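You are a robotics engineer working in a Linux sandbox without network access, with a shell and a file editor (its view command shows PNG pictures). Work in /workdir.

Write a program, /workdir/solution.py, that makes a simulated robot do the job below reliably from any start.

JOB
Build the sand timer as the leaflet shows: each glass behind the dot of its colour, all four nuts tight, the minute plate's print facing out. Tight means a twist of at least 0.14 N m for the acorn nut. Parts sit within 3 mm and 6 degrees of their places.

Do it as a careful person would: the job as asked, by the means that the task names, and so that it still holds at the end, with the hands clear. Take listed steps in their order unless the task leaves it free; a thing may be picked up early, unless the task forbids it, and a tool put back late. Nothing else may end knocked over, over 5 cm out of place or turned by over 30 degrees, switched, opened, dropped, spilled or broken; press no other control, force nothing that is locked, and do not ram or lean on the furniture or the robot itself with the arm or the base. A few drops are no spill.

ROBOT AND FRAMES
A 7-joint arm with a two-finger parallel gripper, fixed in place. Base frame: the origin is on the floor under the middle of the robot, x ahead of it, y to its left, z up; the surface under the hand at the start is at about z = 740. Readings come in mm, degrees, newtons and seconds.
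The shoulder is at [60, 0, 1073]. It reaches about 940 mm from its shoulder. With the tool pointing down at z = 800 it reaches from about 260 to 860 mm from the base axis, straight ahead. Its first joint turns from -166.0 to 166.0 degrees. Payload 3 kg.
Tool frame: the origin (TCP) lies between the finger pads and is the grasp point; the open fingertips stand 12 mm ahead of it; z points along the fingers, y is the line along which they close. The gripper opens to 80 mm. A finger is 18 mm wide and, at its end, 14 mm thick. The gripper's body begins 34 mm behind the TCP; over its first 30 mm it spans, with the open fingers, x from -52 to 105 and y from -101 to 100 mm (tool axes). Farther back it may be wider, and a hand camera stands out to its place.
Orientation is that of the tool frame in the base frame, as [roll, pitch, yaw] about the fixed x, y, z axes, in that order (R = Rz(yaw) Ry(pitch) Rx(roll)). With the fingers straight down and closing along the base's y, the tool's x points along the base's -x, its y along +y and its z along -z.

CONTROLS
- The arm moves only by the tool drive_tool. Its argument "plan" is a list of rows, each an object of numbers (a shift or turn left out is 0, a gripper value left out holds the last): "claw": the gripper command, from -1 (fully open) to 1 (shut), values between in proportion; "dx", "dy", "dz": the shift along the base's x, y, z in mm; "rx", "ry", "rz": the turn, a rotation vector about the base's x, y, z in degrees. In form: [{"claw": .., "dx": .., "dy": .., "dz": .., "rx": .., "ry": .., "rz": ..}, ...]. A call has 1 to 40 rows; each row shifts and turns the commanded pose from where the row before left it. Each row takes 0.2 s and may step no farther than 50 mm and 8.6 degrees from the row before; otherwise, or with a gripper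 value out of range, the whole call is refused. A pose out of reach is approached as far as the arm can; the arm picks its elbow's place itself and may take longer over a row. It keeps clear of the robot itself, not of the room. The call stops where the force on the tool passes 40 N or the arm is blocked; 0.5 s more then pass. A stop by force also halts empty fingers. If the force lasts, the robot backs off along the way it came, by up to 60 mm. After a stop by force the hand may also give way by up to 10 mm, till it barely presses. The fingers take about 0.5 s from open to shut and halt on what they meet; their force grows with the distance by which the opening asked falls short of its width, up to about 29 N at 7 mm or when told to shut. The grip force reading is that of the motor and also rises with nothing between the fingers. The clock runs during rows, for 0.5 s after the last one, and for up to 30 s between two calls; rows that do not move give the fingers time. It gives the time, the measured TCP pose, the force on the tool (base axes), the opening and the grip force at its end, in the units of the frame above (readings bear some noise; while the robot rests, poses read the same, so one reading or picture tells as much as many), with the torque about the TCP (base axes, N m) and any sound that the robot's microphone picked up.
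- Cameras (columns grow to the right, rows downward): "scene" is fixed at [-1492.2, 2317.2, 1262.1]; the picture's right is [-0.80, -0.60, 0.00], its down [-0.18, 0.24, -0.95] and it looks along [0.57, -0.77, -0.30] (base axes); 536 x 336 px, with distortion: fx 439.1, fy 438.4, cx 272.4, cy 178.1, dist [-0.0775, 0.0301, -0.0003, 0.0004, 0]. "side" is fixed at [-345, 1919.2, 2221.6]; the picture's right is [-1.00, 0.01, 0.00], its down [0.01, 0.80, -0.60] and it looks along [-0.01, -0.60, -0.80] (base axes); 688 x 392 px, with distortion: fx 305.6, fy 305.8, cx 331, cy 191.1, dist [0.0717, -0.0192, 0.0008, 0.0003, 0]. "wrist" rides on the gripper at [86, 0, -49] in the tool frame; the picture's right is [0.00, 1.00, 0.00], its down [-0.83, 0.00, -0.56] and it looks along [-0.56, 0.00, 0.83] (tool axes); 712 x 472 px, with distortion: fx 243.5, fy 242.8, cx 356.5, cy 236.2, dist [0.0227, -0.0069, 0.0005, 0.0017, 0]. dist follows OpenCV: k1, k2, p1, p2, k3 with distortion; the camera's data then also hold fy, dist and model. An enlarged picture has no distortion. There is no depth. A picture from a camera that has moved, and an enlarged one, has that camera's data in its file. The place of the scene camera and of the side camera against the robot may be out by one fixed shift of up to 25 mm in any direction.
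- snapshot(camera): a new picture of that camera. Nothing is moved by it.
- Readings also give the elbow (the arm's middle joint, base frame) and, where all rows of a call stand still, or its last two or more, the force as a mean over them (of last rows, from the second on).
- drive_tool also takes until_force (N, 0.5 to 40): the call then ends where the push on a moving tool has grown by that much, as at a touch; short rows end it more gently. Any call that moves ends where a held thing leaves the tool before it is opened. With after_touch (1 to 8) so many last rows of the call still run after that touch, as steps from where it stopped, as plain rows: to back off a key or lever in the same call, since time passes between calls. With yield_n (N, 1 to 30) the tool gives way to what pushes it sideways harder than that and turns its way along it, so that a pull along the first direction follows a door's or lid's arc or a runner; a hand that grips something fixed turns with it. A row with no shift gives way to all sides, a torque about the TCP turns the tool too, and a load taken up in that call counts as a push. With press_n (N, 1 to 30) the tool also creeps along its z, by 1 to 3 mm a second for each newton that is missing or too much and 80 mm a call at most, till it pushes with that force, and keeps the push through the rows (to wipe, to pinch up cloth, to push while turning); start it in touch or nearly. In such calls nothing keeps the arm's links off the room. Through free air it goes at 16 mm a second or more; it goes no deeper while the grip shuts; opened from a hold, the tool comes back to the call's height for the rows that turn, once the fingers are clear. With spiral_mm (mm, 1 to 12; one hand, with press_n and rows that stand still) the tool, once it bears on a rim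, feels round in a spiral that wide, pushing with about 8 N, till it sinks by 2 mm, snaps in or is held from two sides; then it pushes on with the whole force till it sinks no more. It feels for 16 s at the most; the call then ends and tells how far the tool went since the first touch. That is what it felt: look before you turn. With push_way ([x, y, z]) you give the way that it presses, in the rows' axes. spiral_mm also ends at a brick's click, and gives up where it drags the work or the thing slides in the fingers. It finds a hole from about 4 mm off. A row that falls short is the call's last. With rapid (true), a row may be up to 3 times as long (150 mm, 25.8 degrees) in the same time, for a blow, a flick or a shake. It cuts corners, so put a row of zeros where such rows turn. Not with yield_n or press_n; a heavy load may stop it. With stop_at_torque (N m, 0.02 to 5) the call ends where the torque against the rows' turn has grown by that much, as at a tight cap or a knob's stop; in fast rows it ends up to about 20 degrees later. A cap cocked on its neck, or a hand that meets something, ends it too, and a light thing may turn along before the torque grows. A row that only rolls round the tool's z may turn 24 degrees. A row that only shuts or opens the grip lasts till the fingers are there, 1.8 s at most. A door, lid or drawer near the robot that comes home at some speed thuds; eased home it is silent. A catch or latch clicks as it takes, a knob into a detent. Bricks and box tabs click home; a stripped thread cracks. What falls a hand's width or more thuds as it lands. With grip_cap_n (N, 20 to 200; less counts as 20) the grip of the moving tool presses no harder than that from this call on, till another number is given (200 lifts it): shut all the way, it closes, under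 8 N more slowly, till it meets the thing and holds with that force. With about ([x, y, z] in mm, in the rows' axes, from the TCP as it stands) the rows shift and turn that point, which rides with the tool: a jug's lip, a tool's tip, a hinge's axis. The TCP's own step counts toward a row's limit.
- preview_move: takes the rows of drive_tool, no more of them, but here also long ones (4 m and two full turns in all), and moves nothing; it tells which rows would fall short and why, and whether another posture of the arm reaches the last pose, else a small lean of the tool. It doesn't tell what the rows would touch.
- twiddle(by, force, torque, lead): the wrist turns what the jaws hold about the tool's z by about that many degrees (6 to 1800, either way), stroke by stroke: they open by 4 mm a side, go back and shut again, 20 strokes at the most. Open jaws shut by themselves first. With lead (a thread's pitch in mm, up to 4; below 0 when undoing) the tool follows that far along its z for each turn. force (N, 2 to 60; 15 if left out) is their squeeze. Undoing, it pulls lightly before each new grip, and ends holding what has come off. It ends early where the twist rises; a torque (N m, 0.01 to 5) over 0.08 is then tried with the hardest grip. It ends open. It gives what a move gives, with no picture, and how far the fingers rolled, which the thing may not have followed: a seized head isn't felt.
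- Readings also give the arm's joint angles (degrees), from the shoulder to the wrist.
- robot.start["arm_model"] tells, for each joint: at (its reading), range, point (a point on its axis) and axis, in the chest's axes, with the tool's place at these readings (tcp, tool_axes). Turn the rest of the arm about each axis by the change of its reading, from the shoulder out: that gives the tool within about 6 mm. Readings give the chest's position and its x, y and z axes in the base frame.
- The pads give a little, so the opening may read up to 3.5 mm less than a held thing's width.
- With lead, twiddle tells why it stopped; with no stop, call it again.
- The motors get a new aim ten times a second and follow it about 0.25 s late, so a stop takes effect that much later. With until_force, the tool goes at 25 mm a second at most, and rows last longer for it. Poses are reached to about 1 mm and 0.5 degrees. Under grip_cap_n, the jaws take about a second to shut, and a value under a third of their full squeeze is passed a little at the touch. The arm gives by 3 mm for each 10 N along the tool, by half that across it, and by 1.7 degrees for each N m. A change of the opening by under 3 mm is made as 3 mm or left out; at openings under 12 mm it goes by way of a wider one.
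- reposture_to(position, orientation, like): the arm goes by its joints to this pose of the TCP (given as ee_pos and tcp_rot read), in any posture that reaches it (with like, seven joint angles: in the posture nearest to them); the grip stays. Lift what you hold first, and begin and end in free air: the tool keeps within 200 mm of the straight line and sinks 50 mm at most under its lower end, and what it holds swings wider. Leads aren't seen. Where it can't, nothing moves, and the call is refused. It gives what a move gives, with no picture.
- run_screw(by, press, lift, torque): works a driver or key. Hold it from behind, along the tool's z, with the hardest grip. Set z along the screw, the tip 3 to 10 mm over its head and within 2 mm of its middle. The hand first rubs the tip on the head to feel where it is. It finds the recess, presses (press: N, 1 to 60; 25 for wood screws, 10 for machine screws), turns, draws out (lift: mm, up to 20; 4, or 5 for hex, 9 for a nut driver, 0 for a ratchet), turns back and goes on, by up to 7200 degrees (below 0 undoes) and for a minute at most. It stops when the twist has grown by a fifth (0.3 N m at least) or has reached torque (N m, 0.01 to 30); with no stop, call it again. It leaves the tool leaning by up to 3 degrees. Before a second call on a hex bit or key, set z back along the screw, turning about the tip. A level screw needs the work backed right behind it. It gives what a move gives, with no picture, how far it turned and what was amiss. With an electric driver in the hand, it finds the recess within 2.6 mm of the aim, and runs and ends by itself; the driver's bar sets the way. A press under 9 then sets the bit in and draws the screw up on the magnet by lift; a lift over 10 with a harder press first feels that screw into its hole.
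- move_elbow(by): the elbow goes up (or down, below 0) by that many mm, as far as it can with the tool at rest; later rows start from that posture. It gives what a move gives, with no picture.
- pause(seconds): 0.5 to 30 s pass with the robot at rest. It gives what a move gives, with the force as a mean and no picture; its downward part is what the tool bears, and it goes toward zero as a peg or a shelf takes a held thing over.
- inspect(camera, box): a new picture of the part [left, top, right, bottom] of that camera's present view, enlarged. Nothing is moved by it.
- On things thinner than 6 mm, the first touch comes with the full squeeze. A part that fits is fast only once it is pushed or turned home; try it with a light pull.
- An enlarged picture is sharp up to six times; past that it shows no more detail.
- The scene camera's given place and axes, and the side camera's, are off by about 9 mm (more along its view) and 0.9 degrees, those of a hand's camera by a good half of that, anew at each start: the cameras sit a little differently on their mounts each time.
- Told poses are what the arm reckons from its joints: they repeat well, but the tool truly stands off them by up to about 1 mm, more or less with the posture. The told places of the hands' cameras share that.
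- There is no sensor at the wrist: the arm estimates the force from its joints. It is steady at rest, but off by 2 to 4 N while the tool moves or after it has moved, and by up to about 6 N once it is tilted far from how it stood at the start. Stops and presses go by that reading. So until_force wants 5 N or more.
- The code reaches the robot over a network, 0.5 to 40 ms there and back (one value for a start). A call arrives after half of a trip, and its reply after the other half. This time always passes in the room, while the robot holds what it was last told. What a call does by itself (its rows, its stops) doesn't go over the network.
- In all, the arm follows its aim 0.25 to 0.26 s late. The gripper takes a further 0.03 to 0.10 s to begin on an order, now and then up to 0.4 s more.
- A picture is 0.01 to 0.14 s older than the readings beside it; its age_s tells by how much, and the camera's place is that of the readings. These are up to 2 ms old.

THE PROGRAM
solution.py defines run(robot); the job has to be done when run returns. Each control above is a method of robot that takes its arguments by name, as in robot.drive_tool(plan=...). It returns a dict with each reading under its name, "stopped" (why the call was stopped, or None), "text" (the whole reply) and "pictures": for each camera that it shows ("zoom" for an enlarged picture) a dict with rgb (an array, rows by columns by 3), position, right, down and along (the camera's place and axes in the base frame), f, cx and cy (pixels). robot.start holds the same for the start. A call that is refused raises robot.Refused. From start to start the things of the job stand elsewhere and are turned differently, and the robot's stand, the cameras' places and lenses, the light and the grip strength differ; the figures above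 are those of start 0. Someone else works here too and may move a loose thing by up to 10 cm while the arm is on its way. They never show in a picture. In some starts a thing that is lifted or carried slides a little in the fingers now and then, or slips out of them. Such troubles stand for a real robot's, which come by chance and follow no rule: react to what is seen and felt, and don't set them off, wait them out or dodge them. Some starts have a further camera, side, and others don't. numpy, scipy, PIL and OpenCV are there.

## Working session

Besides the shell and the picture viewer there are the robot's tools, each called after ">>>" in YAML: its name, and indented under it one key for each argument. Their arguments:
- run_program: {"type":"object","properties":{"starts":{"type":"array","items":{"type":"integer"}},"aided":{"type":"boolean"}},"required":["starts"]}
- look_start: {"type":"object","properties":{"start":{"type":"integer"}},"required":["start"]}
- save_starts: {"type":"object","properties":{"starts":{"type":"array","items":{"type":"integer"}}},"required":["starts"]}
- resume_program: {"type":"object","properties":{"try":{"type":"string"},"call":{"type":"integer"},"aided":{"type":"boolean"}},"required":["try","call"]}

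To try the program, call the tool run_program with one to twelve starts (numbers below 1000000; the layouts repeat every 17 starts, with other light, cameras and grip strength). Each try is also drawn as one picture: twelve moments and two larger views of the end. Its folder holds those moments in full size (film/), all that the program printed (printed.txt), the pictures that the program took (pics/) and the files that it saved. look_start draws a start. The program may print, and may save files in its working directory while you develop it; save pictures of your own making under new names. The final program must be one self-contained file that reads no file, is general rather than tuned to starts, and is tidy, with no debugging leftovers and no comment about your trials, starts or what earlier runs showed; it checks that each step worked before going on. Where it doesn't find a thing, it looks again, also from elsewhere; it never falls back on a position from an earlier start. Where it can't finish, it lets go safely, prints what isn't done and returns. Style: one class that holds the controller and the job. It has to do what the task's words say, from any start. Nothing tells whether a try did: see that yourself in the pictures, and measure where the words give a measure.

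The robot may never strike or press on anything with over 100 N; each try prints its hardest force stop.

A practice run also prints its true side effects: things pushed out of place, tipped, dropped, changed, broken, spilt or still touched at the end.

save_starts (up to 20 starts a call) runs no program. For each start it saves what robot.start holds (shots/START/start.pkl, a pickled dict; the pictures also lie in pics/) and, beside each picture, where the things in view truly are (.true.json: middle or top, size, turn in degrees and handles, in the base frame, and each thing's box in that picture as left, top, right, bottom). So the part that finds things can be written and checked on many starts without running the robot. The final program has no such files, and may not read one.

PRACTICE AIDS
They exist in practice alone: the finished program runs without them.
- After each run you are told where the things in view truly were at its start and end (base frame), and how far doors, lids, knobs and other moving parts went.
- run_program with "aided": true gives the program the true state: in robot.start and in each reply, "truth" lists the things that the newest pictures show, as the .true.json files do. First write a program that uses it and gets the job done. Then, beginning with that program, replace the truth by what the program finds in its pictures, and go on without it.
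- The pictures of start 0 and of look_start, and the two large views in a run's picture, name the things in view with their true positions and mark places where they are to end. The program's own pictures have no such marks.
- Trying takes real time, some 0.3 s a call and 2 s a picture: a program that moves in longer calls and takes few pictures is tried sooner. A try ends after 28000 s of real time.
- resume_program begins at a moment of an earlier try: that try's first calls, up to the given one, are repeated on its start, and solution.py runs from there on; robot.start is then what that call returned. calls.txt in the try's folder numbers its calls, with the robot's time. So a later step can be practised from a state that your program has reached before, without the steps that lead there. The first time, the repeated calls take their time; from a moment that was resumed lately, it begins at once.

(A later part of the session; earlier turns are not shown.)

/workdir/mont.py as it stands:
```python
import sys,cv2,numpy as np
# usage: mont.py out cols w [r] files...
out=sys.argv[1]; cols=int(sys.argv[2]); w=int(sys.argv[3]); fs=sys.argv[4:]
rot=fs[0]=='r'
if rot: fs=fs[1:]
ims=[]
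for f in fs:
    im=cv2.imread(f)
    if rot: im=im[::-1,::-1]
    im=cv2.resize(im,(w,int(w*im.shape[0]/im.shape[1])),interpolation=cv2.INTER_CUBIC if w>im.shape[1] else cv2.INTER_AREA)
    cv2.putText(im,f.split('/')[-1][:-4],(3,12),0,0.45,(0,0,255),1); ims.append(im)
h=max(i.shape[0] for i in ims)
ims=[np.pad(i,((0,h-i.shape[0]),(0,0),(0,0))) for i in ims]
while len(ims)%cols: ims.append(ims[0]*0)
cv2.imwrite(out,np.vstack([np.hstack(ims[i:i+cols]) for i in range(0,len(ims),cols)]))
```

View /workdir/v/a.png

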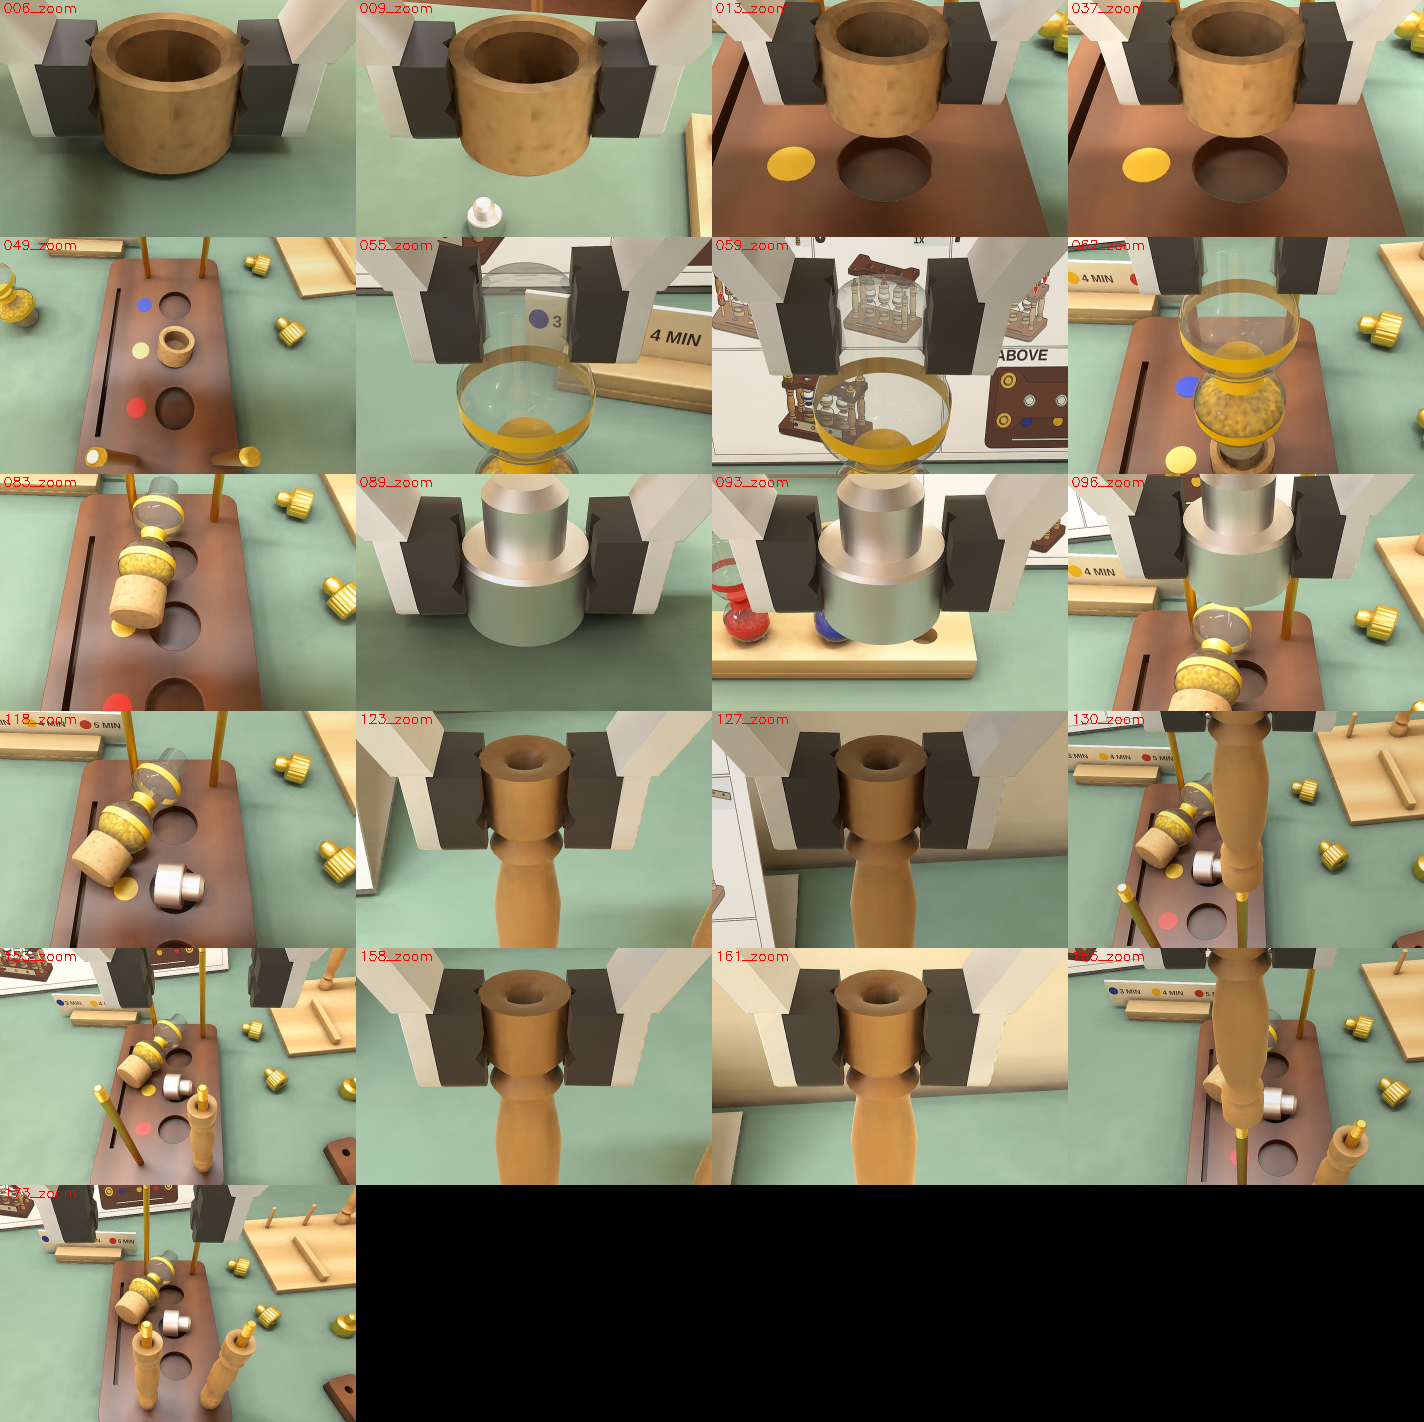

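```bash
cd /workdir && python mont.py v/a.png 2 712 r runs/007_start0/pics/{006,055,089,123,173,049}_zoom.png; cat runs/007_start0/printed.txt | cut -c1-260 | head -80
```

```text
at t 5.0 inW [  52.4 -194.9   17.1] err [-0.4  0.   0.1  0.3  0.1  0.1] F [0.1, 0.0, 0.1] M [-0.02, 0.18, -0.13] gap 50.0 0.0 None []
grip t 6.0 inW [  52.5 -194.9   17.1] err [-0.5  0.   0.1  0.3  0.1  0.1] F [0.3, -0.1, 0.0] M [-0.01, 0.19, -0.12] gap 29.1 28.9 None []
lifted t 8.7 inW [  52.  -194.8  200.1] err [ 0.  -0.2  0.1  0.1  0.1  0.1] F [0.8, 0.5, -0.4] M [0.01, 0.16, -0.07] gap 29.1 28.5 None []
over t 13.3 inW [ 0.2 -0.2 61.1] err [-0.1  0.3  0.1 -0.1  0.1 -0.2] F [0.2, -0.6, -0.9] M [0.01, 0.16, -0.02] gap 29.1 29.1 None []
seat (0, 0, 0) pre-err [ 0.3  0.  -0.2  0.1 -0.1  0.1] t 16.8 inW [-0.3  0.1 34.5] err [ 0.3 -0.1  7.5 -0.1  0.1 -0.1] F [0.7, -0.1, 0.5] M [0.0, 0.1, -0.03] gap 29.1 28.9 stopped in row 10: the force on the tool changed by as much as was asked; the commanded 
seat (0, 1, 0) pre-err [ 0.5 -0.   0.2  0.1 -0.  -0.3] t 21.2 inW [-0.3  0.7 34.7] err [ 0.4  0.2  7.7 -0.1  0.   0.3] F [-0.1, -0.1, 1.2] M [-0.02, 0.04, -0.1] gap 29.1 29.2 stopped in row 10: the force on the tool changed by as much as was asked; the command
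seat (0, 2, 0) pre-err [ 0.7 -0.5 -0.2  0.1 -0.   0.1] t 25.2 inW [ 0.   1.2 37.1] err [ 0.2  0.8 10.1  0.3 -0.3 -0.1] F [0.2, 0.6, 1.0] M [0.01, 0.16, -0.05] gap 29.1 28.9 stopped in row 8: the force on the tool changed by as much as was asked; the commanded 
seat (2, 0, 0) pre-err [ 0.9  0.5  0.1  0.1 -0.   0.1] t 28.7 inW [ 3.   0.8 38.2] err [-1.2 -0.6 11.2 -0.1  0.1 -0.1] F [0.5, 0.5, 0.7] M [-0.12, 0.1, 0.01] gap 28.9 28.4 stopped in row 6: the force on the tool changed by as much as was asked; the commanded p
seat (0, 3, 0) pre-err [-0.1 -0.1  0.3  0.1 -0.1  0.1] t 32.1 inW [ 0.1  2.9 38.1] err [-0.1  0.1 11.1 -0.1  0.1 -0.1] F [0.5, -1.0, 0.1] M [0.06, 0.19, -0.2] gap 28.9 28.7 stopped in row 6: the force on the tool changed by as much as was asked; the commanded 
seat (0, 0, 0) pre-err [-0.7  0.6 -0.2  0.1 -0.1 -0.4] t 36.5 inW [-0.8  0.3 34.7] err [ 0.7 -0.4  7.7  0.   0.1  0.3] F [-0.2, -0.4, 1.0] M [0.05, 0.1, -0.14] gap 28.9 30.0 stopped in row 10: the force on the tool changed by as much as was asked; the commande
side t 42.1 inW [-45.4  -0.2  60.7] err [-0.6  0.3 -0.3  0.3 -0.3 -0.1] F [0.9, -0.3, 0.4] M [-0.13, 0.1, -0.06] gap 28.9 29.0 None []
seat outer (0, 0, 0) pre-err [ 0.4 -0.2  0.2 -0.2  0.4  0.1] t 45.6 inW [-46.2   0.3  34.7] err [ 0.1 -0.3  7.7 -0.1 -0.3 -0.2] F [-0.6, 0.2, 0.4] M [-0.14, 0.1, -0.11] gap 28.9 29.0 stopped in row 10: the force on the tool changed by as much as was asked; the
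final t 50.2 inW [ 1.3 -0.5 37.6] err [-1.2  0.8 10.6  0.   0.1  0.2] F [-0.4, -0.9, 0.5] M [0.14, 0.17, 0.04] gap 28.9 29.3 stopped in row 7: the force on the tool changed by as much as was asked; the commanded pose now lies on the row's line, as far along as
grip t 51.1 inW [ 1.4 -0.5 37.5] err [-0.1  0.  -0.1  0.   0.   0. ] F [-0.3, -0.9, -0.5] M [0.13, 0.15, 0.03] gap 44.8 0.0 None []
at t 55.9 inW [ -43.4 -150.9   90.1] err [ 0.  -0.4  0.1  0.1 -0.1 -0.1] F [0.7, -0.1, 0.7] M [-0.08, 0.19, -0.03] gap 39.9 0.1 None []
grip t 56.8 inW [ -44.  -151.2   92.7] err [ 0.6 -0.2  2.7 -0.  -0.2 -0.1] F [-0.7, 0.0, 5.3] M [-0.18, 0.03, -0.14] gap 19.0 28.7 None []
lifted t 59.3 inW [ -43.  -151.1  240.5] err [-0.4 -0.2  0.5  0.1 -0.1 -0.1] F [0.9, 0.7, -0.6] M [-0.16, 0.27, -0.13] gap 19.0 29.0 None []
over t 61.8 inW [  0.6  -0.3 134.4] err [-0.5  0.4  0.4 -0.  -0.1 -0. ] F [0.0, -0.3, -0.8] M [0.03, 0.16, 0.05] gap 19.0 29.5 None []
glass (0, 0, 0) pre-err [ 0.5 -0.1  0.1  0.   0.1  0. ] t 66.0 inW [-1.000e-01 -2.000e-01  1.126e+02] err [ 0.2  0.2  7.6 -0.  -0.1 -0. ] F [0.1, -0.7, 1.6] M [0.23, 0.02, 0.02] gap 19.0 29.0 stopped in row 13: the force on the tool changed by as much as was a
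glass (0, 1, 0) pre-err [-0.3 -0.2  0.6  0.   0.1  0. ] t 71.3 inW [ -0.2   1.  112.6] err [ 0.2 -0.1  7.6 -0.  -0.1 -0. ] F [1.0, -0.2, 1.0] M [0.02, 0.33, -0.07] gap 19.0 29.2 stopped in row 14: the force on the tool changed by as much as was asked; the comm
glass (0, 2, 0) pre-err [ 0.8 -0.3  0.4  0.   0.1  0. ] t 76.3 inW [-1.000e-01  1.700e+00  1.128e+02] err [ 0.2  0.3  7.8  0.1 -0.1 -0. ] F [0.6, -0.3, 1.9] M [-0.1, 0.21, -0.22] gap 19.0 29.1 stopped in row 13: the force on the tool changed by as much as was 
glass (2, 0, 0) pre-err [ 0.4  1.   0.4  0.3 -0.2 -0.1] t 80.4 inW [  1.6   0.6 119.9] err [ 0.2 -0.6 14.9 -0.4 -0.2  0. ] F [1.3, -1.2, 0.9] M [0.03, 0.13, 0.02] gap 19.0 28.9 stopped in row 8: the force on the tool changed by as much as was asked; the comman
final t 83.7 inW [  0.4   0.4 124.4] err [-0.5 -0.3 19.4  0.5  0.4  0. ] F [1.0, -0.1, 1.6] M [0.01, 0.26, -0.03] gap 19.0 29.4 stopped in row 6: the force on the tool changed by as much as was asked; the commanded pose now lies on the row's line, as far along
grip t 84.6 inW [  0.4   0.4 124.3] err [ 0.   0.  -0.1  0.   0.   0. ] F [1.0, 0.0, 0.9] M [-0.01, 0.23, -0.03] gap 40.1 0.1 None []
at t 90.0 inW [ 131.6 -309.1   14.8] err [ 0.1  0.  -0.2 -0.1  0.1  0. ] F [0.3, -0.3, -0.4] M [-0.03, 0.15, -0.06] gap 45.0 0.0 None []
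grip t 90.9 inW [ 131.7 -309.1   14.7] err [ 0.   0.  -0.3 -0.1  0.1  0. ] F [0.1, -0.1, -0.4] M [-0.04, 0.13, -0.06] gap 26.2 28.5 None []
lifted t 93.6 inW [ 131.8 -309.5  199.7] err [-0.1  0.4 -0.3 -0.1  0.1  0. ] F [0.0, -0.6, -1.4] M [0.12, -0.03, -0.02] gap 26.2 28.7 None []
over t 96.7 inW [  0.5   0.5 142.2] err [-0.6 -0.3  0.2 -0.2 -0.2  0. ] F [1.0, -1.1, 0.1] M [0.07, 0.26, -0.01] gap 26.2 28.7 None []
cap (0, 0, 0) pre-err [ 0.3  0.2  0.   0.2  0.2 -0. ] t 101.4 inW [ 1.000e-01 -1.000e-01  1.131e+02] err [-0.1  0.2  0.1 -0.2 -0.2  0.1] F [0.8, 0.0, -1.2] M [0.12, 0.21, -0.05] gap 26.2 28.9 None []
cap (0, 1, 0) pre-err [ 0.4  0.3 -0.2 -0.1 -0.1 -0. ] t 107.2 inW [  0.5   1.  113.3] err [-0.5  0.1  0.3  0.1  0.1  0.1] F [-0.1, -0.8, -0.2] M [-0.07, 0.23, 0.0] gap 26.2 28.8 None []
cap (0, 2, 0) pre-err [-0.1 -0.5  0.5 -0.1 -0.1 -0.1] t 113.0 inW [  0.    1.5 112.8] err [ 0.1  0.5 -0.2  0.1  0.1  0.1] F [0.3, 0.1, -0.6] M [-0.17, 0.09, -0.07] gap 26.2 29.1 None []
cap (2, 0, 0) pre-err [-0.2  0.2  0.2 -0.1 -0.1 -0.1] t 118.8 inW [  1.9   0.2 112.9] err [ 0.  -0.2 -0.1  0.1  0.1  0.1] F [2.1, -0.9, 0.6] M [0.08, 0.27, -0.1] gap 26.2 28.7 None []
final t 124.4 inW [ -0.   -0.2 112.7] err [ 0.1  0.2 -0.3  0.1  0.1  0.1] F [0.7, -0.4, -0.4] M [-0.08, 0.06, -0.07] gap 26.2 28.4 None []
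grip t 125.7 inW [ 1.000e-01 -3.000e-01  1.127e+02] err [-0.   0.3 -0.3  0.1  0.1  0.1] F [0.6, -0.3, 0.0] M [-0.09, 0.05, -0.07] gap 45.2 0.1 None []
at t 131.1 inW [-195.7  155.7  100. ] err [ 0.1  0.   0.  -0.   0.  -0.2] F [0.4, -0.1, 0.5] M [-0.02, 0.18, -0.08] gap 34.2 0.0 None []
grip t 132.0 inW [-195.7  155.7  100. ] err [ 0.1  0.   0.  -0.   0.  -0.2] F [0.3, 0.1, 0.6] M [-0.03, 0.17, -0.09] gap 16.9 28.7 None []
lifted t 134.5 inW [-195.1  155.8  250.4] err [-0.5  0.   0.4 -0.   0.  -0.3] F [0.5, -0.8, -0.6] M [-0.02, 0.17, 0.0] gap 16.9 28.6 None []
over t 138.2 inW [ 80.4  27.9 239. ] err [-0.4  0.2  0.  -0.  -0.1 -0.1] F [0.3, -1.3, -0.1] M [0.09, 0.18, -0.09] gap 16.9 29.0 None []
spindle (0, 0, 0) pre-err [ 0.3 -0.3 -0.2  0.   0.1  0.1] t 142.7 inW [ 80.1  27.8 213.3] err [-0.1  0.2 -0.7 -0.  -0.1 -0.1] F [0.4, -0.7, -1.7] M [0.17, 0.31, -0.02] gap 16.9 29.2 None []
spindle (0, 1.5, 0) pre-err [-0.1 -0.2  0.7  0.   0.1  0.1] t 148.3 inW [ 80.1  29.1 213.1] err [ 0.   0.4 -0.9 -0.  -0.1 -0.1] F [1.1, 0.3, -0.4] M [-0.04, 0.18, -0.09] gap 16.9 28.9 None []
spindle (0, 3, 0) pre-err [-0.3 -0.1  1.3  0.   0.1  0.1] t 152.6 inW [ 80.3  31.3 227.4] err [-0.3 -0.3 13.4 -0.  -0.1 -0.1] F [1.0, 0.1, 0.4] M [0.06, 0.24, -0.06] gap 16.9 28.7 stopped in row 9: the force on the tool changed by as much as was asked; the com
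spindle (3, 0, 0) pre-err [-0.4 -0.1  0.3  0.   0.1  0.1] t 156.2 inW [ 82.4  27.7 228.5] err [ 0.7  0.1 14.5 -0.  -0.1 -0.1] F [1.0, -0.5, 0.4] M [-0.12, 0.19, 0.03] gap 16.9 28.7 stopped in row 7: the force on the tool changed by as much as was asked; the co
enter t 161.2 inW [ 80.4  28.4 213.5] err [-0.5 -0.3 -0.5 -0.  -0.1  0.3] F [-0.4, -0.7, 0.0] M [-0.02, 0.07, -0.09] gap 16.9 28.7 None []
slide t 165.5 inW [ 80.4  27.9 122.3] err [-0.4  0.2  0.3 -0.  -0.1  0.3] F [1.5, 0.5, -1.3] M [-0.17, 0.3, -0.06] gap 16.3 28.6 None []
final t 167.6 inW [ 80.1  28.  113.8] err [-0.1  0.   3.8 -0.  -0.1  0.3] F [0.4, -0.2, 0.5] M [0.01, -0.02, 0.0] gap 16.3 28.8 stopped in row 8: the force on the tool changed by as much as was asked; the commanded pose now lies on the row's line, as far along
grip t 168.5 inW [ 80.1  28.  113.7] err [ 0.   0.  -0.1  0.   0.   0. ] F [0.3, -0.5, 0.7] M [0.04, -0.02, -0.01] gap 34.4 0.1 None []
at t 175.0 inW [-202.6  215.2   99.5] err [-0.1  0.  -0.5  0.3  0.1 -0.2] F [0.3, -1.2, -0.8] M [0.1, 0.17, -0.07] gap 34.4 0.0 None []
grip t 175.9 inW [-202.7  215.2   99.9] err [ 0.   0.  -0.1  0.3 -0.  -0.2] F [0.4, -0.9, -0.4] M [0.09, 0.17, -0.06] gap 16.9 29.1 None []
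lifted t 178.4 inW [-202.6  215.5  250.3] err [-0.2 -0.2  0.3  0.2 -0.  -0.2] F [-0.5, -0.5, -1.3] M [-0.11, 0.12, -0.16] gap 16.9 28.5 None []
over t 182.3 inW [ 79.7 -28.1 238.7] err [ 0.3  0.  -0.3 -0.1  0.   0. ] F [-0.2, -0.2, -1.0] M [-0.07, 0.15, -0.03] gap 16.9 28.7 None []
enter t 186.7 inW [ 79.8 -28.1 213.9] err [ 0.2  0.1 -0.1 -0.1  0.   0. ] F [-0.2, -0.5, -0.6] M [-0.13, -0.01, -0.11] gap 16.9 28.9 None []
slide t 191.0 inW [ 80.  -27.8 122.5] err [-0.  -0.2  0.5 -0.1  0.   0. ] F [0.0, -0.7, -0.5] M [-0.04, 0.07, 0.01] gap 16.9 29.3 None []
final t 193.1 inW [ 80.2 -27.9 113.4] err [-0.2 -0.1  3.4 -0.1  0.   0. ] F [-0.1, 0.0, -1.7] M [-0.03, -0.12, -0.1] gap 16.9 28.9 stopped in row 8: the force on the tool changed by as much as was asked; the commanded pose now lies on the row's line, as far al
grip t 194.0 inW [ 80.2 -27.9 113.4] err [0. 0. 0. 0. 0. 0.] F [-0.2, 0.1, -2.2] M [-0.01, -0.12, -0.09] gap 34.0 0.0 None []
```

View /workdir/v/a.png

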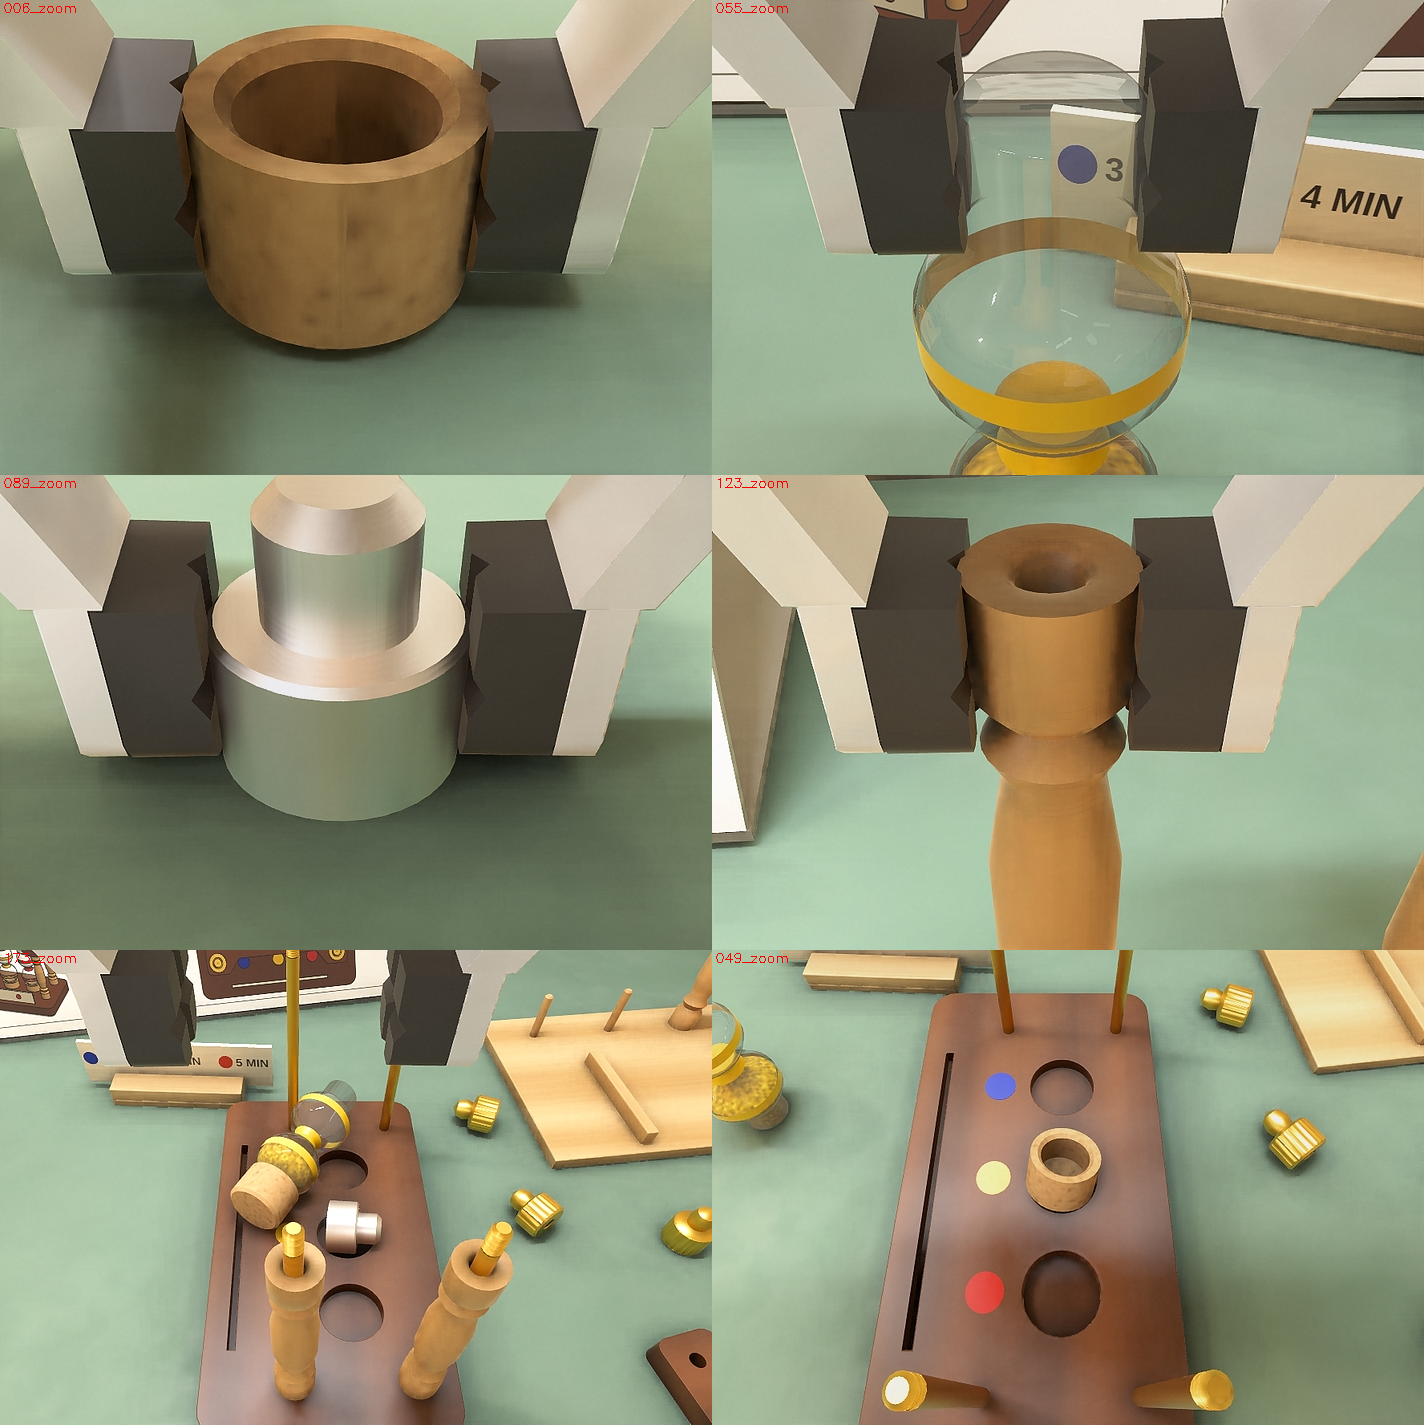

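```bash
cd /workdir && ls shots/0 shots/0/pics runs/00[2-6]*/pics | head -120 && cat shots/0/pics/*wrist.true.json | head -c 3000
```

```text
runs/002_start0/pics:
000_scene.json
000_scene.png
000_side.json
000_side.png
000_wrist.json
000_wrist.png
002_wrist.json
002_wrist.png
003_zoom.json
003_zoom.png
005_wrist.json
005_wrist.png
006_zoom.json
006_zoom.png
010_wrist.json
010_wrist.png
011_zoom.json
011_zoom.png
012_wrist.json
012_wrist.png
013_zoom.json
013_zoom.png
015_wrist.json
015_wrist.png
016_zoom.json
016_zoom.png
017_wrist.json
017_wrist.png
018_zoom.json
018_zoom.png
021_wrist.json
021_wrist.png
022_zoom.json
022_zoom.png
023_wrist.json
023_wrist.png
024_zoom.json
024_zoom.png
025_wrist.json
025_wrist.png
026_zoom.json
026_zoom.png

runs/003_start0/pics:
000_scene.json
000_scene.png
000_side.json
000_side.png
000_wrist.json
000_wrist.png
003_wrist.json
003_wrist.png
005_wrist.json
005_wrist.png
006_zoom.json
006_zoom.png
007_zoom.json
007_zoom.png
008_zoom.json
008_zoom.png
009_zoom.json
009_zoom.png
010_zoom.json
010_zoom.png
011_zoom.json
011_zoom.png
016_wrist.json
016_wrist.png
017_zoom.json
017_zoom.png
018_wrist.json
018_wrist.png
019_zoom.json
019_zoom.png
020_wrist.json
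020_wrist.png
021_zoom.json
021_zoom.png
022_wrist.json
022_wrist.png
023_zoom.json
023_zoom.png
024_wrist.json
024_wrist.png

runs/004_start0/pics:
000_scene.json
000_scene.png
000_side.json
000_side.png
000_wrist.json
000_wrist.png
003_zoom.json
003_zoom.png
006_zoom.json
006_zoom.png
011_zoom.json
011_zoom.png
012_zoom.json
012_zoom.png
013_zoom.json
013_zoom.png
014_zoom.json
014_zoom.png
018_zoom.json
018_zoom.png
020_zoom.json
020_zoom.png
024_zoom.json
024_zoom.png
025_zoom.json
025_zoom.png

runs/005_start0/pics:
000_scene.json
000_scene.png
000_side.json
000_side.png
000_wrist.json
{"time_s": 0.0, "things": [{"name": "timer base", "centre": [591.0, -55.0, 808.0], "size": [210.0, 116.0, 137.0], "yaw": 169.0, "tilt": 0, "foot_top_z": [740.0, 877.0], "box": [335, 110, 454, 310]}, {"name": "cork seat", "centre": [575.0, 134.0, 750.0], "size": [30.0, 30.0, 20.0], "yaw": 59.0, "tilt": 0, "foot_top_z": [740.0, 760.0], "box": [510, 174, 542, 200]}, {"name": "blue sand glass", "centre": [705.0, 300.0, 793.0], "size": [34.0, 34.0, 95.0], "yaw": 90.0, "tilt": 0, "foot_top_z": [746.0, 841.0], "box": [595, 259, 661, 308]}, {"name": "steel cap", "centre": [424.0, 133.0, 753.0], "size": [27.0, 27.0, 27.0], "yaw": -48.0, "tilt": 0, "foot_top_z": [740.0, 767.0], "box": [561, 28, 604, 62]}, {"name": "cork seat", "centre": [870.0, 317.0, 750.0], "size": [30.0, 30.0, 20.0], "yaw": 102.0, "tilt": 0, "foot_top_z": [740.0, 760.0], "box": [550, 314, 573, 332]}, {"name": "yellow sand glass", "centre": [660.0, 74.0, 787.0], "size": [34.0, 34.0, 95.0], "yaw": 147.0, "tilt": 0, "foot_top_z": [740.0, 835.0], "box": [456, 230, 497, 281]}, {"name": "steel cap", "centre": [518.0, 261.0, 753.0], "size": [27.0, 27.0, 27.0], "yaw": -25.0, "tilt": 0, "foot_top_z": [740.0, 767.0], "box": [629, 128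, 671, 154]}, {"name": "cork seat", "centre": [791.0, 323.0, 750.0], "size": [30.0, 30.0, 20.0], "yaw": 147.0, "tilt": 0, "foot_top_z": [740.0, 760.0], "box": [572, 286, 598, 306]}, {"name": "red sand glass", "centre": [705.0, 370.0, 793.0], "size": [34.0, 34.0, 95.0], "yaw": 90.0, "tilt": 0, "foot_top_z": [746.0, 841.0], "box": [639, 259, 714, 308]}, {"name": "steel cap", "centre": [498.0, 351.0, 753.0], "size": [27.0, 27.0, 27.0], "yaw": -31.0, "tilt": 0, "foot_top_z": [740.0, 767.0], "box": [713, 115, 725, 137]}, {"name": "spindle", "centre": [752.0, -257.0, 796.0], "size": [18.0, 17.0, 96.0], "yaw": 86.0, "tilt": 0, "foot_top_z": [748.0, 844.0], "box": [244, 277, 273, 323]}, {"name": "spindle", "centre": [748.0, -317.0, 796.0], "size": [18.0, 17.0, 96.0], "yaw": 86.0, "tilt": 0, "foot_top_z": [748.0, 844.0], "box": [199, 275, 239, 328]}, {"name": "spindle", "centre": [744.0, -376.0, 796.0], "size": [18.0, 17.0, 96.0], "yaw": 86.0, "tilt": 0, "foot_top_z": [748.0, 844.0], "box": [156, 274, 204, 328]}, {"name": "spindle", "centre": [740.0, -436.0, 796.0], "size": [18.0, 17.0, 96.0], "yaw": 86.0, "tilt": 0, "foot_top_z": [748.0, 844.0], "box": [113, 272, 169, 327]}, {"name": "timer top", "centre": [470.0, -298.0, 746.0], "size": [188.0, 84.0, 12.0], "yaw": 94.0, "tilt": 0, "foot_top_z": [740.0, 752.0], "box": [72, 47, 270, 148]}, {"name": "minute plate", "centre": [750.0, 11.0, 761.0], "size": [130.0, 3.0, 32.0], "yaw": -104.0, "tilt": 0, "foot_top_z": [745.0, 777.0], "box": [381, 271, 456, 298]}]}
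```

>>> save_starts:
  starts: [17,34,51,68]

```text
shots/17: start.pkl, pics/000_scene.true.json, pics/000_wrist.true.json, pics/000_side.true.json
shots/34: start.pkl, pics/000_scene.true.json, pics/000_wrist.true.json, pics/000_side.true.json
shots/51: start.pkl, pics/000_scene.true.json, pics/000_wrist.true.json, pics/000_side.true.json
shots/68: start.pkl, pics/000_scene.true.json, pics/000_wrist.true.json, pics/000_side.true.json
```

```bash
cd /workdir && python mont.py v/a.png 3 660 r $(for i in 0 1 2 3 4 5 6 7 8; do echo shots/$i/pics/000_wrist.png; done) && python mont.py v/b.png 3 660 r $(for i in 9 10 11 12 13 14 15 16 17; do echo shots/$i/pics/000_wrist.png; done); python - <<'E'
import pickle
for s in (0,17,34,51,68):
    d=pickle.load(open(f'/workdir/shots/{s}/start.pkl','rb')); w=d['pictures']['wrist']; print(s,d['ee_pos'],d['chest position'],w['f'],w['cx'],w['cy'],w['rgb'].shape,list(d['pictures']))
E
```

```text
0 [522.5, -92.8, 1020.3] [0.1, -0.0, 1073.1] 243.5 356.5 236.2 (472, 712, 3) ['scene', 'wrist', 'side']
17 [391.4, -194.2, 989.6] [0.0, 0.1, 1073.1] 243.5 356.5 236.2 (472, 712, 3) ['scene', 'wrist', 'side']
34 [397.3, 81.6, 1054.9] [0.0, -0.0, 1073.0] 243.5 356.5 236.2 (472, 712, 3) ['scene', 'wrist', 'side']
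51 [450.5, -6.8, 1061.4] [-0.1, -0.0, 1073.0] 243.5 356.5 236.2 (472, 712, 3) ['scene', 'wrist', 'side']
68 [481.7, 225.3, 991.1] [-0.1, -0.0, 1073.1] 243.5 356.5 236.2 (472, 712, 3) ['scene', 'wrist', 'side']
```

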